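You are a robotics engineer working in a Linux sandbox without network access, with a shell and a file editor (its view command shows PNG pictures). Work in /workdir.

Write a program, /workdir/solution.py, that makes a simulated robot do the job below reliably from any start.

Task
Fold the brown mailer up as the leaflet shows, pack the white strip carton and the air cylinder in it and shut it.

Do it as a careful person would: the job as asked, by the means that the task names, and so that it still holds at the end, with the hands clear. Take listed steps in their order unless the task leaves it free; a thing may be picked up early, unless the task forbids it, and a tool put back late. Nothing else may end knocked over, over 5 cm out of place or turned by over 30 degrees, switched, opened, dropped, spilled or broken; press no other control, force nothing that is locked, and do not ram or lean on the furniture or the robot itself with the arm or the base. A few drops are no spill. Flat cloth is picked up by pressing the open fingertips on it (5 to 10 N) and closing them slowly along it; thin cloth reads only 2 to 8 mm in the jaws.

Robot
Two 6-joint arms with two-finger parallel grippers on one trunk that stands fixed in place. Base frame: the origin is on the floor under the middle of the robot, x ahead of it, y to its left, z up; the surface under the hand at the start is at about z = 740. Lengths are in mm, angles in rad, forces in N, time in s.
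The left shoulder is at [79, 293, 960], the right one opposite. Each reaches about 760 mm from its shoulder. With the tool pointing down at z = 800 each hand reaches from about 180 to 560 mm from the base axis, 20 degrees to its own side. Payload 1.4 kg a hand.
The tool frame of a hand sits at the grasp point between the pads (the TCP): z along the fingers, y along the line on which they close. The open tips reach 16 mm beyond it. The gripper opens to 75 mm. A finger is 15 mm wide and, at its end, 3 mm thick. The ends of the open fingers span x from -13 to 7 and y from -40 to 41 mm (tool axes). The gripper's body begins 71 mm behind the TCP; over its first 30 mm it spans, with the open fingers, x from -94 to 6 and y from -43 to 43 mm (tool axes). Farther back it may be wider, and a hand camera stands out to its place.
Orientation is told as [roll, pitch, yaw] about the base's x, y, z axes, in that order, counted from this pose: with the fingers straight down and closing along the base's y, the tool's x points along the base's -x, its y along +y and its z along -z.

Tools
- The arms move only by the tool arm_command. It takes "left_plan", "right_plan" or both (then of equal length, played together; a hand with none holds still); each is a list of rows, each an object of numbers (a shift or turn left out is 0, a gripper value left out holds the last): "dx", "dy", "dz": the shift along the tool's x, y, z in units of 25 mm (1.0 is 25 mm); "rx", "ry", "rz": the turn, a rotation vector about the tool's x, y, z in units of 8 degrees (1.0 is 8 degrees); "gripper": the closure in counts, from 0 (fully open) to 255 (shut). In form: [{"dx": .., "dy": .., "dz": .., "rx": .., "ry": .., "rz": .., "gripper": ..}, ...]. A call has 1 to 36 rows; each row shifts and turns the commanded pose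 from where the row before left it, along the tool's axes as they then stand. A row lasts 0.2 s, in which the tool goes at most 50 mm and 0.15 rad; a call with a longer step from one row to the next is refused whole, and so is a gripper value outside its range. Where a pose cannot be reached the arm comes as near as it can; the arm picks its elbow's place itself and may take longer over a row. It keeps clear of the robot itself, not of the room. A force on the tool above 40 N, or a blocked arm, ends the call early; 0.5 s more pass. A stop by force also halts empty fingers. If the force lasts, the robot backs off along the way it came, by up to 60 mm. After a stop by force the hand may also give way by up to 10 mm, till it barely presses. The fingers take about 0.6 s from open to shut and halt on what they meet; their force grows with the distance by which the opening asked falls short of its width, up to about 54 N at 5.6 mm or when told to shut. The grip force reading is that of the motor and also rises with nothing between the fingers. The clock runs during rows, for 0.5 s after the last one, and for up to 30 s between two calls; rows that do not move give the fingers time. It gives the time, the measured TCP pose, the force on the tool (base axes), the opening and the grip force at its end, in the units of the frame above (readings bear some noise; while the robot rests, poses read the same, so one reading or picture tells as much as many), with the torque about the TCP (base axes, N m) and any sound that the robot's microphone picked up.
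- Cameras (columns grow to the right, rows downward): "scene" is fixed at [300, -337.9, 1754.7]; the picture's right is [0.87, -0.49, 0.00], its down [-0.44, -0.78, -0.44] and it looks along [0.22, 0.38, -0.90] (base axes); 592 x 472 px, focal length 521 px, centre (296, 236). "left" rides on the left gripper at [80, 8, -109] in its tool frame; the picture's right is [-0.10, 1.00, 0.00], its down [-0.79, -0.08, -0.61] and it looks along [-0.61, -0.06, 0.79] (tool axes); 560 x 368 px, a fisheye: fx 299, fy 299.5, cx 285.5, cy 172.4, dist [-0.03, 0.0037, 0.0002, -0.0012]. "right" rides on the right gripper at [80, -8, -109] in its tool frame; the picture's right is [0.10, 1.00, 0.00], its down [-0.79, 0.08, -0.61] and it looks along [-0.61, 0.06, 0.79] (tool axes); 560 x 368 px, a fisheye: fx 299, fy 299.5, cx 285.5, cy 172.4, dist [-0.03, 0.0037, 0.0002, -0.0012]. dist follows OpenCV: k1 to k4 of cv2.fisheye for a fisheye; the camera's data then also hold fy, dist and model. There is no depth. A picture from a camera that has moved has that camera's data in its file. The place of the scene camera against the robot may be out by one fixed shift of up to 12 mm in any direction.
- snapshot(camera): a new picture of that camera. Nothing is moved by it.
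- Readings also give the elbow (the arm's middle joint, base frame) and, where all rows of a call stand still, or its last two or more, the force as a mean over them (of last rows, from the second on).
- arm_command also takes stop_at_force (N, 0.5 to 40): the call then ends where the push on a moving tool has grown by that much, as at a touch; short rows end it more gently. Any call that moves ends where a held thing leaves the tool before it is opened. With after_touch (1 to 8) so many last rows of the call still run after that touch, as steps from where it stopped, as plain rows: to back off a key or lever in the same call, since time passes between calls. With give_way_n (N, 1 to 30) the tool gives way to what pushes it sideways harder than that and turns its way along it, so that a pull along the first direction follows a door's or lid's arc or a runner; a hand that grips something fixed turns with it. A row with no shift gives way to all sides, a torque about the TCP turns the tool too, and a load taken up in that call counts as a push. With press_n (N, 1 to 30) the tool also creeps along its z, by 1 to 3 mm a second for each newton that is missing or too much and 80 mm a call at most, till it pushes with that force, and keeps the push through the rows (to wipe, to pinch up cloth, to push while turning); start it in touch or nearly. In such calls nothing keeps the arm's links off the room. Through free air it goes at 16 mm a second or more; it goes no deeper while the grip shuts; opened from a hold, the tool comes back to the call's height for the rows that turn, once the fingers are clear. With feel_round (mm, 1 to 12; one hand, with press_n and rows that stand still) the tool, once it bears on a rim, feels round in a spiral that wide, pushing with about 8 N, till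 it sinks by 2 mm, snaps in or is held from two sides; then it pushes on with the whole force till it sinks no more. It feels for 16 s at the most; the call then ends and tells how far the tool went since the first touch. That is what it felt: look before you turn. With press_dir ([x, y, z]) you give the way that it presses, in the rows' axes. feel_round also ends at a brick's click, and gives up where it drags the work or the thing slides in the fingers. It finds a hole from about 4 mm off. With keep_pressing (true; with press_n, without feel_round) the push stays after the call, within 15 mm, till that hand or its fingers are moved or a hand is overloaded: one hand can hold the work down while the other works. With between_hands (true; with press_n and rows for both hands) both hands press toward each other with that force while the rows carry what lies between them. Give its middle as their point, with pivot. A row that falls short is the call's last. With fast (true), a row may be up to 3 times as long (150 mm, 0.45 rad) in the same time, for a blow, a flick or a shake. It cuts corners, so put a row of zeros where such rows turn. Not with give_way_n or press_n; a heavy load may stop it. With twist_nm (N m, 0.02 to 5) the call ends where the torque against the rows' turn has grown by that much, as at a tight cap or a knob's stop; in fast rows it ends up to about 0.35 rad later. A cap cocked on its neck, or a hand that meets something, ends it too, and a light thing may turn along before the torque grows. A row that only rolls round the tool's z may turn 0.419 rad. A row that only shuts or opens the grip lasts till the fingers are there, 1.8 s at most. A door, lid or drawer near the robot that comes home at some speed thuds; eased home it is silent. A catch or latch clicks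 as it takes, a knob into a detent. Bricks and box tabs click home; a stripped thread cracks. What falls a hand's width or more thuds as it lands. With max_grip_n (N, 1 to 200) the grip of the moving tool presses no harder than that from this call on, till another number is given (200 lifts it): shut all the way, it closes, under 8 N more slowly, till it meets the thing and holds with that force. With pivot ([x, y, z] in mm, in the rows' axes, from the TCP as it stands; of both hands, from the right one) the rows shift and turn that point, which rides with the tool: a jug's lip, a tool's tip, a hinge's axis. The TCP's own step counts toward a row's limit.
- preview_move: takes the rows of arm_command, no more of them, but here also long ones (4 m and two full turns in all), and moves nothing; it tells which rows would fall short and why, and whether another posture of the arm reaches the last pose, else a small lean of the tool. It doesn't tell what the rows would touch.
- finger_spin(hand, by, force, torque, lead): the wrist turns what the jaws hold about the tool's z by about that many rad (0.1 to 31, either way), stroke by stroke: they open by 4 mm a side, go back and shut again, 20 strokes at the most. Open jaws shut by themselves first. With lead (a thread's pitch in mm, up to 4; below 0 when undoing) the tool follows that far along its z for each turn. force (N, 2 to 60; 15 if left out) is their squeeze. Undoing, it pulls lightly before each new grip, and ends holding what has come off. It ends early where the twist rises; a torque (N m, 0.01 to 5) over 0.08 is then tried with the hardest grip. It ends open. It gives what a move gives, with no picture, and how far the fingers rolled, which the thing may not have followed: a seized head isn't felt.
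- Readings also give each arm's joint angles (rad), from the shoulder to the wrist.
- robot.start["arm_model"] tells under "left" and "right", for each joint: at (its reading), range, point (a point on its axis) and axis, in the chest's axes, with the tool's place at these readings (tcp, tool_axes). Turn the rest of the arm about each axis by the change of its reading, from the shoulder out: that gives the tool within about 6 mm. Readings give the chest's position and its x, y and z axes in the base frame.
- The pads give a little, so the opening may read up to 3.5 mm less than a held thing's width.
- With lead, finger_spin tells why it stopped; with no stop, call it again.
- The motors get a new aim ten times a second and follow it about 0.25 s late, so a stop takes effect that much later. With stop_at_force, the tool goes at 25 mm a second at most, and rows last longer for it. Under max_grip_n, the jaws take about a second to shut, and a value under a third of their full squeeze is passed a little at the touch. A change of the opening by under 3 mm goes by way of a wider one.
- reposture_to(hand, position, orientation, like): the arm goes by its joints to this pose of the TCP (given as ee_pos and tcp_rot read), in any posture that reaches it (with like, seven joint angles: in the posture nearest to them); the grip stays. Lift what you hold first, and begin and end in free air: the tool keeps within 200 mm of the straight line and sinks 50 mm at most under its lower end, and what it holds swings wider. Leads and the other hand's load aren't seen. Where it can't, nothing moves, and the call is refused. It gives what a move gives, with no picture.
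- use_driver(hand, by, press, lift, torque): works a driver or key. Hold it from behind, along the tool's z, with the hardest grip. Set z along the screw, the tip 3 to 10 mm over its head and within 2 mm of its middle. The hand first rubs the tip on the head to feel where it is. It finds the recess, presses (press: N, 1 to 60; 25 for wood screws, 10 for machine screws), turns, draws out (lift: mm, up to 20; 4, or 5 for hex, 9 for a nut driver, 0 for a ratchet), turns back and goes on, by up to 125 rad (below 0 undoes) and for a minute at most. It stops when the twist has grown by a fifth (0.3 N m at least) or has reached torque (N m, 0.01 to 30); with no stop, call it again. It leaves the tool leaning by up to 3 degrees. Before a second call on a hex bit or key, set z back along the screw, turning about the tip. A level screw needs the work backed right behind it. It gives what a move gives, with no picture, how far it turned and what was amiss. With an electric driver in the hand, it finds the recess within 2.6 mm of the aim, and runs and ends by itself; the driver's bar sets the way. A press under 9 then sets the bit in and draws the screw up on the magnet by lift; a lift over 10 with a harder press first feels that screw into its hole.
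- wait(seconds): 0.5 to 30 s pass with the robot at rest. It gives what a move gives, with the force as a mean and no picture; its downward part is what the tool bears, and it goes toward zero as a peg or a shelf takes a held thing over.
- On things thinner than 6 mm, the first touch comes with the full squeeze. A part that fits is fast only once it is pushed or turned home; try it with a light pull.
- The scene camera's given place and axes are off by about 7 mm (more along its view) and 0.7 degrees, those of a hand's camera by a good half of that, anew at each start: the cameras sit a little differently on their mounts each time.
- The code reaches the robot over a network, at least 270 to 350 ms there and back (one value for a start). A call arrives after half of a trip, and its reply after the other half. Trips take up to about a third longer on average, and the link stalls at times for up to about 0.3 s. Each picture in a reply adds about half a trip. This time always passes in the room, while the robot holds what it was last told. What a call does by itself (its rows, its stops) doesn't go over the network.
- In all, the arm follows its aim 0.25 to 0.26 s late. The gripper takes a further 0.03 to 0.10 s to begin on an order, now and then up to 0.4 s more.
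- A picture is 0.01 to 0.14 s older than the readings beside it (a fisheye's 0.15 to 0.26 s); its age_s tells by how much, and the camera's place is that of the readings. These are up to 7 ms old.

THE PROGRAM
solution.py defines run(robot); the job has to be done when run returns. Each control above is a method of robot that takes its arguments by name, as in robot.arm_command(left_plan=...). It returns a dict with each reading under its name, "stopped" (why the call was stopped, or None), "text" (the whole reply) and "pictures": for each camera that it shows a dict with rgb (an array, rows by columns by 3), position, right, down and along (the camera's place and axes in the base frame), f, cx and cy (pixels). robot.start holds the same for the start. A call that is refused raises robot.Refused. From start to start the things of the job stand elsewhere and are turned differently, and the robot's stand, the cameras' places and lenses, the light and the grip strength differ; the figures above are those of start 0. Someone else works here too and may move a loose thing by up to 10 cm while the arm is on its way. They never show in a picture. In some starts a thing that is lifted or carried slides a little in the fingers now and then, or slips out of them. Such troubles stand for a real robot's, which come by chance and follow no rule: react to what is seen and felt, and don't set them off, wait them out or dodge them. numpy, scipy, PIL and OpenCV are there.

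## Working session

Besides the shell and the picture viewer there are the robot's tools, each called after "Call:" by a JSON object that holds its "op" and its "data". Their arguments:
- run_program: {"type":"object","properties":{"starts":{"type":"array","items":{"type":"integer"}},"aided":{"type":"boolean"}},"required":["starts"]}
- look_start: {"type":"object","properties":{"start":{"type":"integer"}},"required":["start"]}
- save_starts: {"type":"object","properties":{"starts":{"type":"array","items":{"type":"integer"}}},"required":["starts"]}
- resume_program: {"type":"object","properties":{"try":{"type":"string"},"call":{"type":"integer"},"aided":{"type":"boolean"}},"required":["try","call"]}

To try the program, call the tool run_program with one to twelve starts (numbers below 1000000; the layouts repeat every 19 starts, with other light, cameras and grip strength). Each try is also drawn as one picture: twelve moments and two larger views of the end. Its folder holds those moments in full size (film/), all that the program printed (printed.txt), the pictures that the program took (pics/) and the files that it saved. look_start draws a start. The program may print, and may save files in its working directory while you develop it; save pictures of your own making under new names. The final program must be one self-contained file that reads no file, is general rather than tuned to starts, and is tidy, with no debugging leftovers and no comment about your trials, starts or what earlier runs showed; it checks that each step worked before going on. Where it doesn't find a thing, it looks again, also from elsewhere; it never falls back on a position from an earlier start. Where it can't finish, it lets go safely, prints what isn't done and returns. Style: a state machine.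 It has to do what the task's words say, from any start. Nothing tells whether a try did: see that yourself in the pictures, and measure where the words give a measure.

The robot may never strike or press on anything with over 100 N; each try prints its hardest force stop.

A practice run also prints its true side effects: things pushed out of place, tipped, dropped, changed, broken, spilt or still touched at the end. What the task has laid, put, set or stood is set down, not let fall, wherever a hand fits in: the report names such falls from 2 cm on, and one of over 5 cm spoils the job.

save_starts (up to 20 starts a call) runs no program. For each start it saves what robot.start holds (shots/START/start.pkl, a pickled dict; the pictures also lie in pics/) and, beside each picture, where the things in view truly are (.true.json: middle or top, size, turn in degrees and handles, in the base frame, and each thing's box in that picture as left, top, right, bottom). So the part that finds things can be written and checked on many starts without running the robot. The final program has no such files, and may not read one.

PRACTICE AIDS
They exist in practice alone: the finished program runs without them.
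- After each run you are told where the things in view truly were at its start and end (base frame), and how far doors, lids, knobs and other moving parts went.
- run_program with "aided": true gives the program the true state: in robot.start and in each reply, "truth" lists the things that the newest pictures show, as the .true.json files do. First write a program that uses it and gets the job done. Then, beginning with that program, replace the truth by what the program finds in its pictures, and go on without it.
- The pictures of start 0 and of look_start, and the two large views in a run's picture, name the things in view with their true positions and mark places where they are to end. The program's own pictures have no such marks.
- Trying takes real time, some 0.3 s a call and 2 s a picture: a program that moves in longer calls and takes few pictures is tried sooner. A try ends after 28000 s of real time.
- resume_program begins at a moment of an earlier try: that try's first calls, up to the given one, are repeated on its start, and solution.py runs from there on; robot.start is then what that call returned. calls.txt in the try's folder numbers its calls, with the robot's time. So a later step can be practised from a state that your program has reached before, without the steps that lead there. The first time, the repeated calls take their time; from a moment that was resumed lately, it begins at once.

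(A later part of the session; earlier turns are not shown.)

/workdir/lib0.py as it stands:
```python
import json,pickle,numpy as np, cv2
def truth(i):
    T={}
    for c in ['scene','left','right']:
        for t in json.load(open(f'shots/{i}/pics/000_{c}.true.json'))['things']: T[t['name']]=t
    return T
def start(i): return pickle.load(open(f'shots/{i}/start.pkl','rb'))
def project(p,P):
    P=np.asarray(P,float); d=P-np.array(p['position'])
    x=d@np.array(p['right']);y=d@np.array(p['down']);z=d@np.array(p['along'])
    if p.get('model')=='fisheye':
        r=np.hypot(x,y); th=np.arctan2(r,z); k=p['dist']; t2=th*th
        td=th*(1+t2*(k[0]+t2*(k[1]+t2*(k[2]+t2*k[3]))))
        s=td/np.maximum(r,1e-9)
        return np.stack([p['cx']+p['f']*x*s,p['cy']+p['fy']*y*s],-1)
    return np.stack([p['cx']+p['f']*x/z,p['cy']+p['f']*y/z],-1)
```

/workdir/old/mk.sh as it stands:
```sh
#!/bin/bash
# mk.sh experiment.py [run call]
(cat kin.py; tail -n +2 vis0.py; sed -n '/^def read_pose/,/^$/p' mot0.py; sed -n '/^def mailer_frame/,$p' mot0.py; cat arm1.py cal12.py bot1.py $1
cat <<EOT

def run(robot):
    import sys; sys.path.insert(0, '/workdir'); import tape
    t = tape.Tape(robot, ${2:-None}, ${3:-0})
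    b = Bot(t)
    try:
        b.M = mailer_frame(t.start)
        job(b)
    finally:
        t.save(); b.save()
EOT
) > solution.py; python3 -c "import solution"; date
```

```bash
cd /workdir; cat src/a_geo.py src/b_arm.py src/c_box.py src/dev.py mk.sh
```

```text
import math
import re

import cv2
import numpy as np
from scipy import ndimage
from scipy.optimize import least_squares

HANDS = ('left', 'right')
OTHER = {'left': 'right', 'right': 'left'}
SIGN = {'left': 1, 'right': -1}
TABLE = 740.0


class Trouble(Exception):
    """A step did not work."""


# ---------------------------------------------------------------- geometry

DOWN = np.diag([-1.0, 1.0, -1.0])


def sind(deg):
    return math.sin(math.radians(deg))


def cosd(deg):
    return math.cos(math.radians(deg))


def wrap(deg, period=360):
    return (deg + period / 2) % period - period / 2


def unit(v):
    v = np.asarray(v, float)
    return v / np.linalg.norm(v)


def rot(v):
    return cv2.Rodrigues(np.asarray(v, float).reshape(3, 1))[0]


def rotvec(R):
    w = np.array([R[2, 1] - R[1, 2], R[0, 2] - R[2, 0], R[1, 0] - R[0, 1]]) / 2
    s, c = np.linalg.norm(w), (np.trace(R) - 1) / 2
    if s < 1e-6:
        return w if c > 0 else cv2.Rodrigues(np.ascontiguousarray(R))[0].ravel()
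    return w * math.atan2(s, c) / s


def rx(deg):
    return rot([math.radians(deg), 0, 0])


def ry(deg):
    return rot([0, math.radians(deg), 0])


def rz(deg):
    return rot([0, 0, math.radians(deg)])


def pose(p=(0, 0, 0), R=None):
    T = np.eye(4)
    T[:3, 3] = p
    if R is not None:
        T[:3, :3] = R
    return T


def on_table(x, y, yaw):
    return pose((x, y, TABLE), rz(yaw))


def yaw_of(T):
    return math.degrees(math.atan2(T[1, 0], T[0, 0]))


def inv(T):
    return pose(-T[:3, :3].T @ T[:3, 3], T[:3, :3].T)


def apply(T, P):
    return np.asarray(P, float) @ T[:3, :3].T + T[:3, 3]


def twist(v):
    return pose(v[:3], rot(v[3:6]))


def about(point, axis, deg):
    p = np.asarray(point, float)
    R = rot(math.radians(deg) * unit(axis))
    return pose(p - R @ p, R)


def blend(A, B, s):
    return pose(A[:3, 3] + s * (B[:3, 3] - A[:3, 3]), A[:3, :3] @ rot(s * rotvec(A[:3, :3].T @ B[:3, :3])))


def gap(A, B):
    return np.linalg.norm(A[:3, 3] - B[:3, 3]), np.linalg.norm(rotvec(A[:3, :3].T @ B[:3, :3]))


def aim(heading=0, tilt=0, roll=0):
    """A hand's orientation: turned by heading, the fingers swung forward by tilt and to the left by roll."""
    return rz(heading) @ ry(-tilt) @ rx(roll) @ DOWN


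def lean(deg, heading=0, tilt=0, back=0):
    """The same, with the hand then leant back toward -x and out toward +y."""
    return rx(-deg) @ ry(-back) @ aim(heading, tilt)


def lens(picture, P):
    """Pixels of points given in the camera's own axes."""
    x, y, z = P[..., 0], P[..., 1], P[..., 2]
    if picture.get('model') == 'fisheye':
        r = np.hypot(x, y)
        a, k = np.arctan2(r, z), picture['dist']
        s = a * (1 + a * a * (k[0] + a * a * (k[1] + a * a * (k[2] + a * a * k[3])))) / np.maximum(r, 1e-9)
        return np.stack([picture['cx'] + picture['f'] * x * s, picture['cy'] + picture['fy'] * y * s], -1)
    return np.stack([picture['cx'] + picture['f'] * x / z, picture['cy'] + picture['f'] * y / z], -1)


def cam_pose(picture):
    u, _, vt = np.linalg.svd(np.array([picture['right'], picture['down'], picture['along']]).T)
    return pose(picture['position'], u @ vt)


def read_pose(reading, hand):
    a = reading[hand + '_tcp_rot']
    return pose(reading[hand + '_ee_pos'], rot([0, 0, a[2]]) @ rot([0, a[1], 0]) @ rot([a[0], 0, 0]) @ DOWN)


# ---------------------------------------------------------------- the arms

JOINTS = [0, 1, 3, 4, 5, 6]
TIP = np.array([0, 0, 16.0])
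OPEN = 75.0
GIVE = 1 / np.array([80, 80, 80, 10, 10, 10.0]) + [.001, .001, .001, .009, .009, .009]    # rad per N m
LINK_WEIGHTS = np.array([1.47, .98, .47, .4, .7])[:, None] * [0, 0, -9.81e-3]
# An arm's errors: joint offsets, the camera's mount, the arm's mount and the sag of each joint.
ERROR_MEAN = np.r_[np.zeros(18), np.radians([0, .07, .05, .4, 0, 0])]
ERROR_SIGMA = np.r_[.02, .02, .02, .08, .04, .08, 3, 3, 7, .006, .006, .006, 20, 20, 10, .012, .012, .003,
                    np.radians([.01, .04, .06, .15, .15, .1])]


class Chain:
    """Kinematics of one arm, in the base frame."""

    def __init__(self, model, chest):
        self.q0 = np.array(model['at'])[JOINTS]
        self.lo, self.hi = np.array(model['range'])[JOINTS].T
        self.points = np.array(model['point'])[JOINTS] + chest
        self.axes = np.array([unit(model['axis'][j]) for j in JOINTS])
        u, _, vt = np.linalg.svd(np.array(model['tool_axes']).T)
        self.tool = pose(np.array(model['tcp']) + chest, u @ vt)

    def frames(self, q):
        R, t = np.eye(3), np.zeros(3)
        points, axes = [], []
        for p, a, d in zip(self.points, self.axes, q - self.q0):
            points.append(R @ p + t)
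            axes.append(R @ a)
            S = rot(a * d)
            t = t + R @ (p - S @ p)
            R = R @ S
        return pose(t, R) @ self.tool, np.array(points), np.array(axes)

    def fk(self, q):
        return self.frames(q)[0]

    def ik(self, T, at, q, lo, hi):
        """Joint angles for a pose, and what is left over (mm, rad). At a joint's end the point `at` counts most."""
        q, goal = np.clip(q, lo, hi), apply(T, at)
        for _ in range(40):
            F, points, axes = self.frames(q)
            P = apply(F, at)
            e = np.r_[goal - P, 40 * rotvec(T[:3, :3] @ F[:3, :3].T)]
            J = np.vstack([np.cross(axes, P - points).T, 40 * axes.T])
            for _ in range(3):
                d = np.linalg.solve(J.T @ J + 10 * np.eye(6), J.T @ e)
                stuck = (q <= lo) & (d < 0) | (q >= hi) & (d > 0)
                if not stuck.any():
                    break
                J[:, stuck] = 0
            if np.abs(d).max() < 5e-5:
                break
            q = np.clip(q + d * min(1.0, 0.3 / np.abs(d).max()), lo, hi)
        return q, (np.linalg.norm(e[:3]), np.linalg.norm(e[3:]) / 40)


class Model:
    """Where a hand and its camera truly are for given joint readings."""

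    def __init__(self, start, hand):
        self.chain = Chain(start['arm_model'][hand], np.array(start['chest position']))
        self.lens = inv(read_pose(start, hand)) @ cam_pose(start['pictures'][hand])
        self.root = pose(self.chain.points[0])
        self.error = ERROR_MEAN.copy()

    def load(self, q):
        F, points, axes = self.chain.frames(q)
        centres = np.vstack([(points[1:5] + points[2:6]) / 2, apply(F, [-35, 0, -85])])
        return np.array([np.cross(centres[max(j - 1, 0):] - points[j], LINK_WEIGHTS[max(j - 1, 0):]).sum(0) @ axes[j]
                         for j in range(6)])

    def mount(self, e):
        return self.root @ twist(e[12:18]) @ inv(self.root)

    def tool(self, q, e=None, load=None):
        e = self.error if e is None else e
        load = self.load(q) if load is None else load
        return self.mount(e) @ self.chain.fk(q + e[:6] + e[18:] * load)

    def camera(self, e=None):
        return self.lens @ twist((self.error if e is None else e)[6:12])

    def solve(self, way, q):
        """Joint readings that truly bring the hand to the way, and by how much they miss it (mm, rad)."""
        c, e = self.chain, self.error
        shift = e[:6] + e[18:] * self.load(q)
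        q, miss = c.ik(inv(self.mount(e)) @ way.T, way.at, q + shift, c.lo + shift + .03, c.hi + shift - .03)
        return q - e[:6] - e[18:] * self.load(q - shift), miss

    def command(self, way, q):
        """The pose to ask for so that the soft arm comes to the way and pushes there as it says."""
        q, miss = self.solve(way, q)
        F, points, axes = self.chain.frames(q)
        torque = np.cross(axes, apply(F, way.at) - points) @ way.push / 1000
        return q, self.chain.fk(q + torque * GIVE), miss


class Way:
    """A hand's pose, told by the place P of its point `at`, with the push of that point and the jaws' width."""

    def __init__(self, P, R, at=TIP, push=(0, 0, 0), width=None):
        self.P, self.at, self.push = (np.array(v, float) for v in (P, at, push))
        self.R, self.width = R, width

    @property
    def T(self):
        return pose(self.P - self.R @ self.at, self.R)

    def but(self, **changes):
        return Way(**{**self.__dict__, **changes})

    def shifted(self, x=0, y=0, z=0):
        return self.but(P=self.P + (x, y, z))

    def moved(self, X):
        return Way(apply(X, self.P), X[:3, :3] @ self.R, self.at, X[:3, :3] @ self.push, self.width)

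    def sided(self, hand):
        """The way itself for the left hand, its mirror image for the right."""
        S = np.diag([1.0, SIGN[hand], 1])
        return Way(S @ self.P, S @ self.R @ S, S @ self.at, S @ self.push, self.width)

    def toward(self, other, s):
        at = self.at + s * (other.at - self.at)
        a, b = apply(self.T, at), apply(other.T, at)
        return Way(a + s * (b - a), self.R @ rot(s * rotvec(self.R.T @ other.R)), at,
                   self.push + s * (other.push - self.push), other.width)


class Arms:
    """Moves the hands through ways given in the base frame."""

    def __init__(self, robot):
        self.robot, self.reading = robot, robot.start
        self.model = {h: Model(robot.start, h) for h in HANDS}
        self.way, self.q, self.asked = {}, {}, {}
        for h in HANDS:
            self.sync(h)

    def joints(self, hand):
        return np.array(self.reading[hand + '_joint angles'])[JOINTS]

    def tool(self, hand):
        return self.model[hand].tool(self.joints(hand))

    def width(self, hand):
        return self.reading[hand + '_width']

    def lag(self, hand):
        """How far the hand's point is from where it was sent."""
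        way = self.way[hand]
        return way.P - apply(self.tool(hand), way.at)

    def sync(self, hand):
        T = self.tool(hand)
        self.way[hand], self.q[hand] = Way(apply(T, TIP), T[:3, :3]), self.joints(hand)
        self.asked[hand] = read_pose(self.reading, hand)

    def span(self, hand, P):
        """The distance of points from the arm's upright first axis."""
        return np.linalg.norm((P - self.model[hand].root[:3, 3])[..., :2], axis=-1)

    def stance(self, hand, P, heading=None):
        """A hand's easy orientation at P: upright when near, leaning toward its shoulder when far."""
        out = P - self.model[hand].root[:3, 3]
        bearing = math.degrees(math.atan2(out[1], out[0]))
        tilt = np.clip((self.span(hand, P) - 410) / 4, 0, 50)
        return rz(bearing) @ ry(-tilt) @ aim(-bearing / 2 if heading is None else heading - bearing)

    def reaches(self, hand, way):
        miss = self.model[hand].solve(way, self.q[hand])[1]
        return miss[0] < 1 and miss[1] < .01

    def rows(self, paths, step, turn):
        """For each hand the (way, joints, pose to ask for) of every row; the hands take each leg together."""
        rows = {h: [(self.way[h], self.q[h], self.asked[h])] for h in paths}
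        for k in range(max(map(len, paths.values()))):
            legs = {h: (rows[h][-1][0], path[min(k, len(path) - 1)]) for h, path in paths.items()}
            count = 1
            for h, (a, b) in legs.items():
                far, angle = gap(rows[h][-1][2], self.model[h].command(b, rows[h][-1][1])[1])
                count = max(count, np.linalg.norm(apply(a.T, b.at) - b.P) / step, gap(a.T, b.T)[1] / turn,
                            far / 42, angle / .13, np.linalg.norm(a.push - b.push) / 4)
            count = math.ceil(count - 1e-6)
            for i in range(count):
                ends, parts = {}, 1
                for h, (a, b) in legs.items():
                    way = a.toward(b, (i + 1) / count)
                    q, asked, miss = self.model[h].command(way, rows[h][-1][1])
                    self.missed(h, miss)
                    far, angle = gap(rows[h][-1][2], asked)
                    ends[h], parts = (way, q, rows[h][-1][2], asked), max(parts, int(max(far / 49, angle / .148)) + 1)
                for h, (way, q, before, asked) in ends.items():
                    rows[h] += [(way, q, blend(before, asked, (j + 1) / parts)) for j in range(parts)]
        return {h: r[1:] for h, r in rows.items()}

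    def missed(self, hand, miss):
        if miss[0] > 15 or miss[1] > .5:
            raise Trouble(f'a pose is out of the {hand} arm\'s reach')

    def go(self, paths, step=35, turn=0.12, rest=0, retries=2, **options):
        rows = self.rows(paths, step, turn)
        rows = {h: r + r[-1:] * rest for h, r in rows.items()}
        for first in range(0, max(map(len, rows.values())), 36):
            plans = {h + '_plan': [self.row(h, *row) for row in rows[h][first:first + 36]] for h in rows}
            self.reading = self.robot.arm_command(**plans, **options)
            why = self.reading['stopped'] or ('out of reach' if any('out of reach' in key for key in self.reading) else '')
            if not why:
                continue
            pressing = {h: way for h, way in self.way.items() if h not in rows and f'({h} hand)' in why and way.push[2] < -10}
            for h in (*rows, *pressing):
                self.sync(h)
            number = re.search(r'row (\d+)', why)
            if not (pressing and number and retries):
                raise Trouble(f'a move was cut short ({why})')
            # The hand that pins the work was jolted and has let up: it presses again, then the move goes on.
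            self.go({h: [way.but(push=(0, 0, 0)), way] for h, way in pressing.items()}, step=6, retries=0)
            done = first + max(int(number[1]) - 3, 0)
            return self.go({h: [row[0] for row in r[done:]] for h, r in rows.items()}, step, turn, 0, retries - 1, **options)

    def row(self, hand, way, q, asked):
        D = inv(self.asked[hand]) @ asked
        v = np.r_[D[:3, 3] / 25, rotvec(D[:3, :3]) / math.radians(8)]
        row = dict(zip(('dx', 'dy', 'dz', 'rx', 'ry', 'rz'), v.round(5).tolist()))
        if way.width is not None:
            row['gripper'] = round(255 * (1 - way.width / OPEN))
        self.way[hand], self.q[hand], self.asked[hand] = way, q, asked
        return row

    def anchor(self):
        """Sets the commanded poses anew, as they creep over many relative steps. The hands must be in free air."""
        for h in HANDS:
            R = self.asked[h][:3, :3] @ DOWN
            angles = [math.atan2(R[2, 1], R[2, 2]), -math.asin(R[2, 0]), math.atan2(R[1, 0], R[0, 0])]
            try:
                self.reading = self.robot.reposture_to(hand=h, position=self.asked[h][:3, 3].tolist(), orientation=angles,
                                                       like=self.reading[h + '_joint angles'])
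            except self.robot.Refused:
                pass

    def wait(self, seconds):
        self.reading = self.robot.wait(seconds=seconds)


# ---------------------------------------------------------------- the mailer

# The mailer in its own frame: origin under the middle of the base, x toward the lid, y to the left.
CARD = 2.6
def mirrored(points):
    return [(x, -y) for x, y in reversed(points)]
def band(x0, x1, y):
    return [(x0, -y), (x1, -y), (x1, y), (x0, y)]
def make_panels():
    """name: (parent, a point of the crease, its axis, outline), all as the blank lies flat."""
    P = {'base': (None, (0, 0), (0, 0), band(-59, 59, 103.4)),
         'front': ('base', (-59, 0), (0, 1), band(-121.5, -59, 100)),
         'back': ('base', (59, 0), (0, -1), band(59, 122, 100)),
         'lid': ('back', (122, 0), (0, -1), band(122, 237, 92)),
         'flap': ('lid', (237, 0), (0, -1), [(237, -88), (275, -88), (288, -83), (293, -70), (293, 70), (288, 83), (275, 88), (237, 88)])}
    ear = [(62, 100), (119, 100), (119, 132), (106, 155), (65, 155), (62, 152)]
    left = {'front ear': ('front', 100, [(-x, y) for x, y in reversed(ear)]),
            'back ear': ('back', 100, ear),
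            'outer': ('base', 103.4, [(-59, 103.4), (59, 103.4), (59, 166.4), (-59, 166.4)]),
            'top': ('{} outer', 166.4, [(-54, 166.4), (54, 166.4), (54, 173.2), (-54, 173.2)]),
            'inner': ('{} top', 173.2, [(-54, 173.2), (54, 173.2), (54, 234.7), (-54, 234.7)]),
            'wing': ('lid', 92, [(126, 92), (229, 92), (211, 145), (174, 145), (156, 135), (140, 122), (129, 106)])}
    for side, s in (('left', 1), ('right', -1)):
        for name, (parent, y, outline) in left.items():
            P[f'{side} {name}'] = (parent.format(side), (0, s * y), (s, 0), outline if s > 0 else mirrored(outline))
    return P
PANELS = make_panels()
def panel_poses(angles):
    T = {'base': np.eye(4)}
    for name, (parent, point, axis, _) in PANELS.items():
        if parent:
            T[name] = T[parent] @ about((*point, CARD / 2), (*axis, 0), angles.get(name, 0))
    return T


# ---- development harness
import pickle, glob, sys, traceback
SHORT = {'front wall':'front','back wall':'back','left outer wall':'left outer','left wall top':'left top','left inner wall':'left inner','right outer wall':'right outer','right wall top':'right top','right inner wall':'right inner','left lid wing':'left wing','right lid wing':'right wing','tuck flap':'flap','lid flap':'flap'}
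ABBR = {'front':'F','back':'B','left front ear':'LFe','right front ear':'RFe','left back ear':'LBe','right back ear':'RBe','left outer':'Lo','left top':'Lt','left inner':'Li','right outer':'Ro','right top':'Rt','right inner':'Ri','left wing':'Lw','right wing':'Rw'}
def true_state(r):
    """(pose or None, angles, tilt)"""
    A = {}; M = None; tilt = None; src = []; dst = []
    for t in r.get('truth', []):
        n = t['name'][13:]; n = SHORT.get(n, n)
        if 'now' in t and t['name'].startswith('brown'):
            A[n] = t['now']
            p = {'front': (-59, 0), 'back': (59, 0), 'left outer': (0, 103.4), 'right outer': (0, -103.4)}.get(n)
            if p: src.append(p); dst.append(t['pivot'][:2])
        if t['name'] == 'brown mailer':
            M = pose((t['centre'][0], t['centre'][1], 740), rz(t['yaw'] + 90)); tilt = (t['tilt'], t['centre'][2] - 741); src.append((0, 0)); dst.append(t['centre'][:2])
    if M is not None and len(src) >= 4:
        s, d = np.array(src, float) @ [1, 1j], np.array(dst, float) @ [1, 1j]
        w = ((d - d.mean()) * np.conj(s - s.mean())).sum(); w /= abs(w); c = d.mean() - w * s.mean()
        M = on_table(c.real, c.imag, np.degrees(np.angle(w)))
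    return M, A, tilt
def state_text(M, A, tilt=None):
    o = [] if M is None else ['M(%.0f,%.0f,%.1f%s)' % (M[0, 3], M[1, 3], yaw_of(M), ' t%g z%g' % tilt if tilt and any(tilt) else '')]
    return ' '.join(o + ['%s=%.0f' % (ABBR.get(n, n), a) for n, a in sorted(A.items()) if abs(a) >= .5])
class Spy:
    def __init__(s, robot, n=0):
        s.robot, s.start, s.n, s.log, s.job, s.last = robot, robot.start, n, [('start', robot.start, None)], None, ''
        s.Refused = robot.Refused
    def __getattr__(s, name):
        def call(**k):
            s.n += 1
            r = getattr(s.robot, name)(**k); j = s.job
            f = sys._getframe(1)
            while f.f_back and f.f_code.co_name in ('go', 'move', 'act', 'wait', 'picture', '<dictcomp>', '<listcomp>'): f = f.f_back
            tag = '%s:%d' % (f.f_code.co_name[:9], f.f_lineno - f.f_code.co_firstlineno)
            s.log.append((('snap ' if name == 'snapshot' else 'go ') + '%d %s' % (s.n, tag), {**j.arms.reading, **{a: v for a, v in r.items() if a != 'text'}}, dict(box=j.box.copy(), angles=dict(j.angles), asked=dict(j.arms.asked), err={h: j.arms.model[h].error.copy() for h in HANDS})))
            v = lambda x, d=0: '(' + ','.join('%.*f' % (d, a) for a in x) + ')'
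            o = []
            for h in HANDS:
                if h + '_plan' in k:
                    w = j.arms.way[h]; T = j.arms.model[h].tool(np.array(r[h + '_joint angles'])[JOINTS]); B = inv(j.box)
                    o.append(h[0] + v(apply(B, w.P)) + 'd' + v(apply(B @ T, w.at) - apply(B, w.P)) + 'F' + v(B[:3, :3] @ r[h + '_force']) + 'w%.0f' % r[h + '_width'] + ('g%.0f' % r[h + '_grasp_force'] if w.width and r[h + '_grasp_force'] > 4 else ''))
            if name == 'reposture_to': o.append(k['hand'] + v(np.array(r[k['hand'] + '_ee_pos']) - k['position'], 1) + ' t=%.1f' % r['time_s'])
            if name == 'snapshot': o.append('#%d %s' % (sum(l[0].startswith('snap') for l in s.log) - 1, k['camera']))
            st = true_state(r); st = (state_text(st[0], {}, st[2]), state_text(None, st[1])); parts = [st[0]] * bool(st[0]) + st[1].split()
            new = [p for p in parts if p not in s.last]; s.last = parts if parts else s.last
            extra = ['%s: %s' % (a, str(b)[:110]) for a, b in r.items() if ('out of reach' in a or 'sound' in a or 'hear' in a or a == 'stopped') and b]
            print(s.n, tag, *o, *new, *extra)
            return r
        return call
def true_see(job):
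    r = job.arms.robot.snapshot(camera='scene')
    M, A, _ = true_state(r)
    job.box = M; job.angles.update(A)
    print('   see', state_text(M, job.angles))
def run(robot):
    import __main__
    n = 0
    if RESUME:
        d, n = glob.glob('/workdir/runs/%03d_*' % RESUME[0])[0], RESUME[1]
        saved = pickle.load(open(d + '/ck_%d.pkl' % n, 'rb'))
    spy = Spy(robot, n)
    if RESUME:
        spy.start = saved['start']; job = Job(spy); spy.job = job
        job.arms.way = {h: Way(**w) for h, w in saved['way'].items()}; job.arms.q = saved['q']; job.arms.asked = saved['asked']; job.arms.reading = {**saved['reading'], **robot.start}
        for h in HANDS: job.arms.model[h].error = saved['err'][h]
        job.__dict__.update(saved['job']); state = FIRST or saved['state']
        if 'eyes' in saved: job.eyes.__dict__.update(saved['eyes'])
    else:
        job = Job(spy); spy.job = job; state = FIRST or 'survey'
        if CAL:
            for h in HANDS: job.arms.model[h].error = np.array(CAL[h]); job.arms.sync(h)
    seen = []
    first = {k: v for k, v in spy.start.items() if k != 'text'}
    def mark(state):
        a = job.arms
        ck = dict(state=state, start=first, way={h: w.__dict__ for h, w in a.way.items()}, q=a.q, asked=a.asked, reading=a.reading, err={h: a.model[h].error for h in HANDS}, job={k: v for k, v in job.__dict__.items() if k not in ('arms', 'eyes')})
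        if hasattr(job, 'eyes'): ck['eyes'] = {k: v for k, v in job.eyes.__dict__.items() if k != 'arms'}
        pickle.dump(ck, open('ck_%d.pkl' % spy.n, 'wb'))
        print('==', spy.n, state, 't=%.0f' % a.reading['time_s'])
    try:
        if RESUME: job.see()
        while state:
            mark(state)
            seen.append(state)
            if state == LAST or seen.count(state) > 5: break
            state = getattr(job, state)()
    except Exception:
        e = sys.exc_info(); print('ERROR', repr(e[1]), [(f.name, f.lineno) for f in traceback.extract_tb(e[2])])
    finally:
        pickle.dump(spy.log, open('log.pkl', 'wb'))
#!/bin/bash
# mk.sh FIRST LAST [run call]   (- for none)
q() { [ "$1" = "-" ] && echo None || echo "'$1'"; }
(cat src/[a-y]_*.py; cat cal12.py; cat src/dev.py; [ -f src/over.py ] && cat src/over.py
echo "FIRST=$(q $1); LAST=$(q $2); RESUME=${3:+($3,$4)}${3:+ or }None") > solution.py; python3 -c "import solution"; date
```

Call:
{"op": "resume_program", "data": {"try": "022_start12", "call": 18, "aided": true}}

```text
start 12: the program ran to its end; ended at 92 s after 27 calls; force stops 0; side effects: spares box is still touched; picture: runs/042_start12/film.png
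truly, at the start (base frame, mm): brown mailer middle [295.0, -13.0, 741.0], turned -88.0 degrees; white strip carton middle [498.0, -335.0, 750.0], turned -36.0 degrees; brown mailer inside top [299.0, -12.0, 743.0], turned -88.0 degrees; air cylinder middle [407.0, 323.0, 749.0], turned 85.0 degrees; green plug gauge middle [432.0, -528.0, 782.0], turned -90.0 degrees; red plug gauge middle [432.0, -458.0, 782.0], turned -90.0 degrees; yellow oil bottle middle [462.0, -602.0, 790.0], turned -90.0 degrees; brown mailer left outer wall middle [290.0, 122.0, 741.0], turned to -0.0 degrees (shut 90.0, open 0.0); brown mailer left wall top middle [289.0, 157.0, 741.0], turned to 0.0 degrees (shut 90.0, open 0.0); brown mailer left back ear middle [380.0, 116.0, 741.0], turned to 0.0 degrees (shut 90.0, open 0.0); brown mailer left inner wall middle [288.0, 191.0, 741.0], turned to 0.0 degrees (shut 90.0, open 0.0); brown mailer left front ear middle [202.0, 111.0, 741.0], turned to -0.0 degrees (shut 90.0, open 0.0); brown mailer back wall middle [385.0, -10.0, 741.0], turned to -0.0 degrees (shut 90.0, open 0.0); brown mailer left lid wing middle [471.0, 108.0, 741.0], turned to 0.0 degrees (shut 90.0, open 0.0); brown mailer front wall middle [204.0, -15.0, 741.0], turned to 0.0 degrees (shut 90.0, open 0.0); brown mailer lid middle [474.0, -7.0, 741.0], turned to -0.0 degrees (shut 90.0, open 0.0)
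truly, at the end (base frame, mm): brown mailer middle [335.0, -71.0, 741.0], turned 6.0 degrees; white strip carton middle [498.0, -335.0, 750.0], turned -36.0 degrees; brown mailer inside top [334.0, -67.0, 743.0], turned 6.0 degrees; air cylinder middle [408.0, 322.0, 749.0], turned 85.0 degrees; brown mailer front wall middle [344.0, -161.0, 742.0], turned to 0.2 degrees (shut 90.0, open 0.0); brown mailer tuck flap middle [308.0, 192.0, 742.0], turned to 0.7 degrees (shut 90.0, open 0.0); brown mailer left outer wall middle [201.0, -85.0, 742.0], turned to 0.2 degrees (shut 90.0, open 0.0); brown mailer left front ear middle [218.0, -173.0, 742.0], turned to 0.1 degrees (shut 90.0, open 0.0); brown mailer back wall middle [326.0, 19.0, 742.0], turned to 0.1 degrees (shut 90.0, open 0.0); brown mailer lid middle [317.0, 107.0, 742.0], turned to -0.2 degrees (shut 90.0, open 0.0); brown mailer right front ear middle [469.0, -148.0, 742.0], turned to 0.2 degrees (shut 90.0, open 0.0); brown mailer right outer wall middle [469.0, -58.0, 741.0], turned to 0.0 degrees (shut 90.0, open 0.0); brown mailer left wall top middle [166.0, -88.0, 742.0], turned to 0.1 degrees (shut 90.0, open 0.0); brown mailer left back ear middle [200.0, 5.0, 742.0], turned to 0.2 degrees (shut 90.0, open 0.0); brown mailer left lid wing middle [202.0, 96.0, 742.0], turned to -0.0 degrees (shut 90.0, open 0.0); brown mailer right lid wing middle [432.0, 119.0, 742.0], turned to -0.0 degrees (shut 90.0, open 0.0)
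truly, parts that move: brown mailer left outer wall turns from 90 (shut) to 0 (open) degrees: -0 at the start, -0 to 0.3 on the way, 0.2 at the end; brown mailer left wall top turns from 90 (shut) to 0 (open) degrees: 0 at the start, 0 to 0.1 on the way, 0.1 at the end; brown mailer left back ear turns from 90 (shut) to 0 (open) degrees: 0 at the start, 0 to 0.3 on the way, 0.2 at the end; brown mailer left inner wall turns from 90 (shut) to 0 (open) degrees: 0 at the start, 0 to 0 on the way, 0 at the end; brown mailer left front ear turns from 90 (shut) to 0 (open) degrees: -0 at the start, -0 to 0.1 on the way, 0.1 at the end; brown mailer back wall turns from 90 (shut) to 0 (open) degrees: -0 at the start, -0 to 0.4 on the way, 0.1 at the end; brown mailer left lid wing turns from 90 (shut) to 0 (open) degrees: 0 at the start, 0 to 0.1 on the way, -0 at the end; brown mailer front wall turns from 90 (shut) to 0 (open) degrees: 0 at the start, 0 to 0.2 on the way, 0.2 at the end
19 true_see:1 #0 scene M(334,-70,95.8 t0 z1)
   see M(334,-70,95.8)
== 19 back_wall t=33
20 back_wall:3 l(300,0,90)d(0,-1,-1)F(-0,-1,0)w60 r(-20,15,17)d(-1,-2,1)F(-1,1,2)w0 M(334,-70,95.9 t0 z1)
21 back_wall:4 r(-20,15,3)d(-4,-2,-4)F(-1,2,18)w0 M(334,-70,95.9)
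22 take_edge:12 l(306,0,14)d(1,-1,3)F(0,-1,1)w62
23 take_edge:13 l(293,0,0)d(-2,-1,0)F(5,2,5)w62
24 take_edge:14 l(309,0,78)d(-1,-1,1)F(-1,-2,-0)w62 flap=1
25 take_edge:15 l(303,0,4)d(1,-1,1)F(-1,0,1)w50
26 take_edge:16 l(278,0,4)d(13,-2,-1)F(12,2,5)w50 M(335,-71,95.8)
27 take_edge:24 l(313,0,20)d(-0,0,0)F(-1,1,1)w50
28 take_edge:12 l(306,0,14)d(-0,-3,3)F(-0,-1,1)w62
29 take_edge:13 l(293,0,0)d(-3,-4,0)F(4,1,5)w62
30 take_edge:14 l(309,0,78)d(-1,-1,1)F(-1,-0,-0)w62 flap=1 lid=-0
31 take_edge:15 l(303,0,4)d(2,-2,-0)F(-0,-1,2)w50
32 take_edge:16 l(278,0,4)d(14,-2,-1)F(12,1,6)w50 M(335,-71,95.9)
33 take_edge:24 l(313,0,20)d(-2,-1,-0)F(-2,1,-0)w50 M(335,-71,95.8)
34 take_edge:12 l(306,0,14)d(-1,1,2)F(0,0,0)w62
35 take_edge:13 l(293,0,0)d(-3,-4,0)F(4,1,3)w62
36 take_edge:14 l(309,0,78)d(-2,-1,-2)F(-1,-1,-0)w62 lid=-0
37 take_edge:15 l(303,0,4)d(1,-0,2)F(-0,1,1)w50
38 take_edge:16 l(278,0,4)d(13,0,-2)F(12,1,4)w50
39 take_edge:24 l(313,0,20)d(-1,0,-1)F(-2,1,1)w50
40 take_edge:12 l(306,0,14)d(-1,-4,-0)F(-0,-0,1)w62
41 take_edge:13 l(293,0,0)d(-3,-3,0)F(4,1,3)w62
42 take_edge:14 l(309,0,78)d(-1,-2,-0)F(-1,-1,-1)w61 flap=1 lid=-0
43 take_edge:15 l(303,0,4)d(1,-2,0)F(-0,1,1)w49
44 take_edge:16 l(278,0,4)d(13,-3,-1)F(12,-0,3)w50
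45 take_edge:24 l(313,0,20)d(-0,2,0)F(-1,1,1)w49
ERROR Trouble('an edge of the blank could not be lifted') [('run', 827), ('back_wall', 542), ('take_edge', 533)]
```

```bash
cd /workdir; grep -n "def get_under" -A32 old/e_job_v1.py; grep -n "def back_wall" -A50 old/e_job_v1.py; cat plan.py; cat mont.py; cat edit.py
```

```text
78:    def get_under(self, hand, x, y):
79-        """Lifts the flat edge at y by pressing a fingertip against it, and leans the finger in under it."""
80-        way = lambda dy, z, out, heading, tilt, *push: Way((x, y + dy, z), lean(out, heading, tilt), (6.5, -3, 16), (0, *push), 0)
81-        self.move({hand: [way(11, 14, 14, 6, 0, 0, 0)]})
82-        self.move({hand: [way(7, 0, 14, 6, 0, 0, -2), way(0, 0, 14, 6, 0, -5, -2)]}, step=4)
83-        self.move({hand: [way(0, 0, 14, 6, 0, -8, -1), way(0, 5, 14, 6, -8, -8, 0), way(0, 10, 14, 6, -25, -8, 0), way(0, 11, 16, -15, -25, -8, 0),
84-                          way(-1, 18, 38, -15, -25, -4, 0), way(-3, 32, 54, -15, -22, -3, 0)]}, step=4)
85-
86-    def back_wall(self):
87-        x = -10
88-        hold = Way((-15, 20, CARD), lean(55), (0, 3, 16), width=0)
89-        self.move({'left': [Way((x, 300, 90), lean(14), width=0), Way((x, 304, 30), lean(14, 6))],
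90-                   'right': [hold.but(P=(-15, 80, 70), R=lean(35)), hold.shifted(z=14)]}, rest=1)
91-        self.move({'right': [hold, hold.but(push=(0, 0, -16))]}, step=5)
92-        #@ back=1
93-        self.get_under('left', x, 293)
94-        #@ back=14, lid=11, flap=3
95-        self.move({'left': [Way((x, 278, 40), lean(64, -10, -15), push=(0, -1, 0)), Way((x, 262, 56), lean(72, -3, -5)), Way((x, 245, 72), lean(77))]}, step=8, turn=.08)
96-        nose = (0, -23, 16)
97-        #@ back=16, lid=12, flap=3
98-        self.move({'left': [Way((x, 230, 68), lean(76), nose, width=40)]}, step=5, rest=1)
99-        #@ back=20, lid=13, flap=1
100-        self.move({'left': [Way((x, 185, 56), lean(73), nose)]}, step=10)
101-        #@ back=27, lid=14, flap=0
102-        self.move({'left': [Way((x, 188, 34), lean(73), width=0), Way((x, 150, 30), lean(73))]}, step=10)
103-        self.arms.robot.snapshot(camera='scene')
104-        #@ back=38, lid=10, flap=0
105-        self.move({'left': [on_wall(x, 59, 38, 52, lean(74), 1)]}, step=10)
106-        push = lambda *steps: [on_wall(x, 59, a, 52, lean(l), f) for a, l, f in steps]
107-        #@ back=60, lid=3
108-        self.move({'left': push((48, 73, 3), (60, 68, 4))}, step=8)
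109-        #@ back=100
110-        self.move({'left': push((75, 60, 5), (88, 52, 5.5), (100, 45, 6))}, step=8)
86:    def back_wall(self):
87-        x = -10
88-        hold = Way((-15, 20, CARD), lean(55), (0, 3, 16), width=0)
89-        self.move({'left': [Way((x, 300, 90), lean(14), width=0), Way((x, 304, 30), lean(14, 6))],
90-                   'right': [hold.but(P=(-15, 80, 70), R=lean(35)), hold.shifted(z=14)]}, rest=1)
91-        self.move({'right': [hold, hold.but(push=(0, 0, -16))]}, step=5)
92-        #@ back=1
93-        self.get_under('left', x, 293)
94-        #@ back=14, lid=11, flap=3
95-        self.move({'left': [Way((x, 278, 40), lean(64, -10, -15), push=(0, -1, 0)), Way((x, 262, 56), lean(72, -3, -5)), Way((x, 245, 72), lean(77))]}, step=8, turn=.08)
96-        nose = (0, -23, 16)
97-        #@ back=16, lid=12, flap=3
98-        self.move({'left': [Way((x, 230, 68), lean(76), nose, width=40)]}, step=5, rest=1)
99-        #@ back=20, lid=13, flap=1
100-        self.move({'left': [Way((x, 185, 56), lean(73), nose)]}, step=10)
101-        #@ back=27, lid=14, flap=0
102-        self.move({'left': [Way((x, 188, 34), lean(73), width=0), Way((x, 150, 30), lean(73))]}, step=10)
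103-        self.arms.robot.snapshot(camera='scene')
104-        #@ back=38, lid=10, flap=0
105-        self.move({'left': [on_wall(x, 59, 38, 52, lean(74), 1)]}, step=10)
106-        push = lambda *steps: [on_wall(x, 59, a, 52, lean(l), f) for a, l, f in steps]
107-        #@ back=60, lid=3
108-        self.move({'left': push((48, 73, 3), (60, 68, 4))}, step=8)
109-        #@ back=100
110-        self.move({'left': push((75, 60, 5), (88, 52, 5.5), (100, 45, 6))}, step=8)
111-        #@ back=140
112-        self.move({'left': push((115, 35, 7), (128, 25, 8), (140, 15, 12))}, step=8)
113-        self.arms.robot.snapshot(camera='scene')
114-        self.arms.wait(8)
115-        #@ back=84
116-        self.move({'left': push((125, 25, 4), (105, 40, 2), (84, 50, 0)) + [Way((x, 90, 55), lean(50))]}, step=12)
117-        self.angles['back'] = 83
118-        self.see()
119-        return 'front_wall'
120-
121-    def front_wall(self):
122-        x = -32
123-        hold = Way((45, 10, CARD), lean(0, 0, 3), width=0)
124-        self.move({'left': [Way((-25, 170, 110), lean(25)), Way((-40, 170, 215), lean(10, 0, 20)), Way((-20, 120, 258), lean(10, 0, 35)),
125-                            Way((10, 10, 258), lean(20, 0, 35)), Way((20, 10, 110), lean(0, 0, 10))],
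126-                   'right': [Way((-15, 30, 25), lean(50)), Way((x, 120, 50), lean(50)), Way((x, 140, 18), lean(64))]})
127-        # The left hand's body pushes the lid over, which tips the front edge off the table.
128-        self.move({'left': [Way((10, 130, 95), lean(0, 0, 10))]}, step=12, rest=2)
129-        self.move({'right': [Way((x, 94, 18), lean(64))]}, step=10)
130-        self.move({'left': [Way((30, 20, 100), lean(0, 0, 8)), hold.shifted(z=24)]}, step=20)
131-        #@ front=30
132-        self.move({'left': [hold, hold.but(push=(0, 0, -16))], 'right': [Way((x, 94, 18), lean(64), push=(0, -1.5, 1))]}, step=6)
133-        push = lambda *steps: [on_wall(x, 59, a, r, lean(l, 0, t), f) for a, r, l, t, f in steps]
134-        #@ front=90
135-        self.move({'right': push((48, 48, 62, 0, 3), (70, 52, 60, 8, 4), (90, 52, 58, 12, 4))}, step=8, turn=.08)
136-        #@ front=54
"""Offline geometry: hand, arm, body and box shapes, clearances and drawings."""
import glob, re, sys, pickle
from lib0 import truth, start
SRC = ''.join(open(f).read() for f in sorted(glob.glob('/workdir/src/[a-y]_*.py')))
exec(compile(re.sub(r'#@ (.*)', r'self.arms.hint(\1)', SRC), 'src', 'exec'))
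from scipy.spatial import ConvexHull
np.set_printoptions(linewidth=200, suppress=True, precision=1)
def boxpts(x, y, z): return [(a, b, c) for a in x for b in y for c in z]
def cyl(a, b, r, n=10):
    a, b = np.array(a, float), np.array(b, float); d = unit(b - a); u = unit(np.cross(d, [.3, .5, .8])); v = np.cross(d, u)
    return [p + r * (math.cos(t) * u + math.sin(t) * v) for p in (a, b) for t in np.arange(n) * 2 * math.pi / n]
class Hull:
    def __init__(s, pts, name, step=6):
        s.name = name; s.V = np.array(pts, float); H = ConvexHull(s.V); s.eq = np.unique(H.equations.round(6), axis=0); s.tri = H.simplices; s.n = H.equations[:, :3]
        E = {tuple(sorted((t[i], t[(i + 1) % 3]))) for t in H.simplices for i in range(3)}
        s.S = np.vstack([np.linspace(s.V[a], s.V[b], 2 + int(np.linalg.norm(s.V[a] - s.V[b]) / step)) for a, b in E])
        s.c = s.V.mean(0); s.r = np.linalg.norm(s.V - s.c, axis=1).max()
    def sd(s, P): return (P @ s.eq[:, :3].T + s.eq[:, 3]).max(1)
def dist(A, TA, B, TB, far=40):
    X = inv(TA) @ TB
    if np.linalg.norm(apply(X, B.c) - A.c) - A.r - B.r > far: return far
    return min(A.sd(apply(X, B.S)).min(), B.sd(apply(inv(X), A.S)).min(), far)
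def sect(z, x0, t): return boxpts((x0, 6.5), (0, t), (z,))
F1 = sect(16, -8, 3) + sect(-4, -31, 7) + sect(-16, -46, 10.5)
F2 = sect(-16, -46, 10.5) + sect(-45, -84, 24) + sect(-56, -92, 26)
flip = lambda P: [(x, -y, z) for x, y, z in P]
FING = {1: [Hull(F1, 'tip+', 3), Hull(F2, 'finger+')], -1: [Hull(flip(F1), 'tip-', 3), Hull(flip(F2), 'finger-')]}
def handparts(s):
    return [Hull(boxpts((-94, 6), (-44, 44), (-82, -56)), 'body'), Hull(cyl((-45, 0, -82), (-45, 0, -190), 30), 'motor', 10),
            Hull(cyl((-15, 0, -120), (75, 8 * s, -120), 6), 'stalk'), Hull(boxpts((70, 96), (8 * s - 11, 8 * s + 11), (-130, -104)), 'cam')]
HAND = {'left': handparts(1), 'right': handparts(-1)}
S12 = start(12)
MODEL = {h: Model(S12, h) for h in HANDS}
for h in HANDS: MODEL[h].error = np.zeros(24)
def link_poses(ch, q):
    R, t = np.eye(3), np.zeros(3); out = []
    for p, a, d in zip(ch.points, ch.axes, q - ch.q0):
        S = rot(a * d); t = t + R @ (p - S @ p); R = R @ S; out.append(pose(t, R))
    return out
def armparts(ch):
    p, a = ch.points, ch.axes; up = a[5]; c = p[5] + up * ((p[4] - p[5]) @ up); out = unit(p[4] - c)
    return [(1, Hull(cyl(p[1], p[2], 36), 'upper', 20)), (2, Hull(cyl(p[2] + [0, 0, 55], p[3], 32), 'fore', 20)),
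            (3, Hull(cyl(p[3] - 36 * a[3], p[3] + 36 * a[3], 32), 'wrist', 12)), (3, Hull(cyl(p[4], p[4] + 56 * out, 30), 'yawmotor', 12)), (2, Hull(cyl(p[2] - 50 * a[2], p[2] + 50 * a[2], 45), 'elbow', 20))]
ARM = {h: armparts(MODEL[h].chain) for h in HANDS}
BODY = [Hull(boxpts((-40, 158), (-400, 400), (838, 868)), 'bar', 15)]
def parts(h, q, w):
    ch = MODEL[h].chain; T = ch.fk(q); L = link_poses(ch, q)
    return [(f, T @ pose((0, s * w / 2, 0))) for s in (1, -1) for f in FING[s]] + [(p, T) for p in HAND[h]] + [(p, L[j]) for j, p in ARM[h]]
PH = {n: Hull([(x, y, z) for x, y in v[3] for z in (0, CARD)], n, 5) for n, v in PANELS.items()}
def boxparts(M, ang): return [(PH[n], M @ T) for n, T in panel_poses(ang).items()]
def nearest(A, B, skip=lambda a, b: False):
    return min([(round(float(dist(a, Ta, b, Tb)), 1), a.name, b.name) for a, Ta in A for b, Tb in B if not skip(a.name, b.name)], default=(99, '', ''))
def lowest(A, skip=('tip+', 'tip-')): return min((round(float(apply(T, a.V)[:, 2].min() - 740), 1), a.name) for a, T in A if a.name not in skip)
def draw(items, eye, target, size=(640, 480), f=900, im=None, proj=None):
    if proj is None:
        eye = np.array(eye, float); z = unit(np.array(target) - eye); x = unit(np.cross(z, [0, 0, 1]) if abs(z[2]) < .999 else [0, -1, 0]); C = inv(pose(eye, np.array([x, np.cross(z, x), z]).T))
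        pic = dict(f=f, cx=size[0] / 2, cy=size[1] / 2)
    else: C, pic = proj
    col = np.full((size[1], size[0], 3), 235, np.uint8); zb = np.full((size[1], size[0]), 1e9)
    for (H, T), c in items:
        V = apply(C @ T, H.V)
        if V[:, 2].min() < 20: continue
        uv = lens(pic, V)
        for t, n in zip(H.tri, H.n):
            n = (C @ T)[:3, :3] @ n
            if n @ V[t[0]] > 0: continue
            x0, y0 = np.maximum(uv[t].min(0).astype(int), 0); x1, y1 = np.minimum(uv[t].max(0).astype(int) + 2, size)
            if x1 <= x0 or y1 <= y0: continue
            m = np.zeros((y1 - y0, x1 - x0), np.uint8); cv2.fillConvexPoly(m, ((uv[t] - [x0, y0]) * 16).astype(np.int32), 1, 8, 4)
            ys, xs = np.nonzero(m); ys += y0; xs += x0
            if not len(ys): continue
            d = np.clip((n @ V[t[0]]) / (n[0] * (xs - pic['cx']) / pic['f'] + n[1] * (ys - pic['cy']) / pic['f'] + n[2] - 1e-9), V[t, 2].min(), V[t, 2].max())
            k = d < zb[ys, xs]; zb[ys[k], xs[k]] = d[k]; col[ys[k], xs[k]] = np.array(c) * (.55 + .45 * abs(n @ unit([.4, -.5, -.8])))
    return col


class Fake:
    """Ideal robot for dry runs."""
    Refused = Exception
    def __init__(s, i=12):
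        s.start = dict(start(i)); s.r = dict(s.start); s.r['stopped'] = None
    def arm_command(s, **k): return s.r
    def wait(s, seconds): s.r['time_s'] += seconds + .4; return s.r
    def snapshot(s, camera): return s.r
def report(A, B, worst, extra=()):
    res = {'hands': nearest(A['left'], A['right'])}
    for h in HANDS:
        res[h[0] + '-bar'] = nearest([x for x in A[h] if x[0].name != 'upper'], [(BODY[0], np.eye(4))]); res[h[0] + '-tab'] = lowest(A[h])
        res[h[0] + '-box'] = nearest([x for x in A[h] if not x[0].name.startswith('tip')], B)
        res[h[0] + '-tip'] = nearest([x for x in A[h] if x[0].name.startswith('tip')], [b for b in B if b[0].name != 'base'])
        if extra: res[h[0] + '-obs'] = nearest(A[h], extra)
    for key, v in res.items():
        if key not in worst or v < worst[key]: worst[key] = v
LIM = {'hands': 25, 'bar': 25, 'tab': 7, 'box': 6, 'obs': 20, 'tip': -5, 'cmd': 12}
def worst_text(worst): return ['%s=%.0f(%s)' % (k, v[0], '/'.join(v[1:])) for k, v in worst.items() if v[0] < LIM[k.split('-')[-1]]]
def scene_items(Q, W, M, ang):
    return [(x, (205, 160, 105)) for x in boxparts(M, ang)] + [(x, (110, 130, 220)) for x in parts('left', Q['left'], W['left'])] + [(x, (110, 200, 130)) for x in parts('right', Q['right'], W['right'])]
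class Check(Arms):
    def setup(s, job):
        s.job = job
        for h in HANDS: s.model[h].error = np.zeros(24); s.sync(h)
        s.ang = {}; s.next = None; s.w = {h: 75. for h in HANDS}; s.frames = []; s.boxM = None; s.nextM = None; s.quiet = False; s.obs = []; s.miss = {}
    def hint(s, M=None, later=None, **a):
        if later is not None: s.later = later; return
        s.next = {**(s.next or s.ang), **{k.replace('_', ' '): v for k, v in a.items()}}; s.nextM = M
    def tool(s, h): return s.way[h].T if h in s.way else Arms.tool(s, h)
    def anchor(s): pass
    def width(s, h): return max(s.w[h], 3)
    def missed(s, h, miss):
        if miss[0] > 1.5 or miss[1] > .02: s.miss[h] = max(s.miss.get(h, (0, 0)), (round(miss[0]), round(math.degrees(miss[1]))))
    def go(s, paths, step=35, turn=0.12, rest=0, **o):
        f = sys._getframe(1)
        while f.f_code.co_name in ('move',): f = f.f_back
        tag = '%s:%d' % (f.f_code.co_name[:9], f.f_lineno - f.f_code.co_firstlineno)
        s.miss = {}; P = s.rows(paths, step, turn)
        n = max(len(p) for p in P.values()); a0 = s.ang; a1 = s.next or a0; s.next = None
        M0 = s.job.box; M1 = s.nextM if s.nextM is not None else M0; s.nextM = None
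        worst = {}; qs = {h: [s.q[h]] for h in P}
        for k in range(n):
            for h, p in P.items():
                s.way[h], s.q[h], s.asked[h] = p[k]; qs[h].append(s.q[h])
                if s.way[h].width is not None: s.w[h] = s.way[h].width
            f = (k + 1) / n; ang = {x: a0.get(x, 0) + f * (a1[x] - a0.get(x, 0)) for x in a1}; M = blend(M0, M1, f)
            if s.quiet or (k % 2 and k < n - 1): continue
            report({h: parts(h, s.q[h], s.w[h]) for h in HANDS}, boxparts(M, ang), worst, s.obs)
            C = {h: parts(h, s.model[h].chain.ik(s.asked[h], TIP, s.q[h], -9, 9)[0], s.w[h]) for h in HANDS}
            worst['cmd'] = min(worst.get('cmd', (99,)), nearest(C['left'], C['right']))
        s.ang = a1; s.robot.r['time_s'] += (n + rest) * .2 + .9
        s.frames.append((tag, dict(s.q), dict(s.w), M1, a1))
        if s.quiet: return
        out = worst_text(worst) + ['MISS %s %s' % x for x in s.miss.items()]
        for h in P:
            c = s.model[h].chain; Q = np.array(qs[h]); m = np.minimum(Q - c.lo, c.hi - Q).min(0)
            if m.min() < .2: out.append('%s-q%d=%.2f' % (h[0], m.argmin() + 1, m.min()))
            if np.abs(np.diff(Q, axis=0)).max() > .3: out.append('%s-jump=%.2f' % (h[0], np.abs(np.diff(Q, axis=0)).max()))
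        if out or VERBOSE: print('%2d %5.1f %-12s' % (len(s.frames) - 1, s.robot.r['time_s'], tag), *out)
    def show(s, sel, views=((-500, 0, 500),), cols=4, size=(450, 340), f=620):
        from mont import montage
        ims = []; L = []
        for i in sel:
            tag, Q, W, M, ang = s.frames[i]
            for v in views:
                c = M[:3, 3] + [0, 0, 70]; ims.append(draw(scene_items(Q, W, M, ang), c + v, c, size, f)); L.append('%d %s' % (i, tag))
        montage(ims, cols, w=size[0], h=size[1], labels=L)
VERBOSE = False
def dry(box, i=12, **angles):
    job = Job(Fake(i)); job.arms.__class__ = Check; job.arms.way = {}; job.arms.setup(job); job.box = on_table(*box); job.see = lambda *a, **k: None
    job.arms.ang = {k.replace('_', ' '): v for k, v in angles.items()}; job.angles = dict(job.arms.ang)
    return job
def play(job, state, last=None):
    while state and state != last and hasattr(job, state):
        print('==', state, '%.0f' % job.arms.robot.r['time_s']); state = getattr(job, state)()
import sys,pickle,cv2,numpy as np,glob,os
def load(run):
    d=sorted(glob.glob(f'runs/{int(run):03d}_*'))[0]
    f=glob.glob(d+'/**/log.pkl',recursive=True)[0]
    return pickle.load(open(f,'rb'))
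def pics(log):
    return [(tag,c,p,r) for tag,r,_ in log if tag.startswith('snap') for c,p in r['pictures'].items()]
def montage(ims,cols=3,out='pics/m.png',w=560,h=400,labels=None):
    T=[]
    for i,a in enumerate(ims):
        s=min(w/a.shape[1],h/a.shape[0]); a=cv2.resize(a,None,fx=s,fy=s,interpolation=cv2.INTER_CUBIC if s>1 else cv2.INTER_AREA)
        t=np.zeros((h,w,3),np.uint8); t[:a.shape[0],:a.shape[1]]=a[:h,:w]
        if labels: cv2.putText(t,labels[i],(3,14),0,0.5,(255,255,0),1,cv2.LINE_AA)
        T.append(t)
    while len(T)%cols: T.append(np.zeros_like(T[0]))
    cv2.imwrite(out,np.vstack([np.hstack(T[k:k+cols]) for k in range(0,len(T),cols)])[...,::-1])
if __name__=='__main__':
    P=pics(load(sys.argv[1])); sel=eval('list(range(len(P)))['+sys.argv[2]+']') if ':' in sys.argv[2] else eval('['+sys.argv[2]+']')
    cols=int(sys.argv[3]) if len(sys.argv)>3 else 3
    w=int(sys.argv[4]) if len(sys.argv)>4 else 560
    print(len(P))
    montage([P[i][2]['rgb'] for i in sel],cols,labels=[f'{i} {P[i][1]} {P[i][0][5:]}' for i in sel],w=w,h=int(w*368/560))
import re
class F:
    def __init__(s, path='src/e_job.py'): s.p=path; s.s=open(path).read()
    def find(s,name):
        m=re.search(r'^( *)def %s\(.*?(?=^\1def |^class |^\1@|\Z)'%name,s.s,re.S|re.M); assert m,name; return m
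    def rep(s,name,new):
        m=s.find(name); s.s=s.s[:m.start()]+(new.strip('\n')+'\n\n' if new else '')+s.s[m.end():]
    def sub(s,a,b):
        assert a in s.s,a; s.s=s.s.replace(a,b)
    def add(s,new): s.s=s.s.rstrip('\n')+'\n\n'+new.strip('\n')+'\n'
    def save(s): open(s.p,'w').write(s.s.rstrip('\n')+'\n')
```

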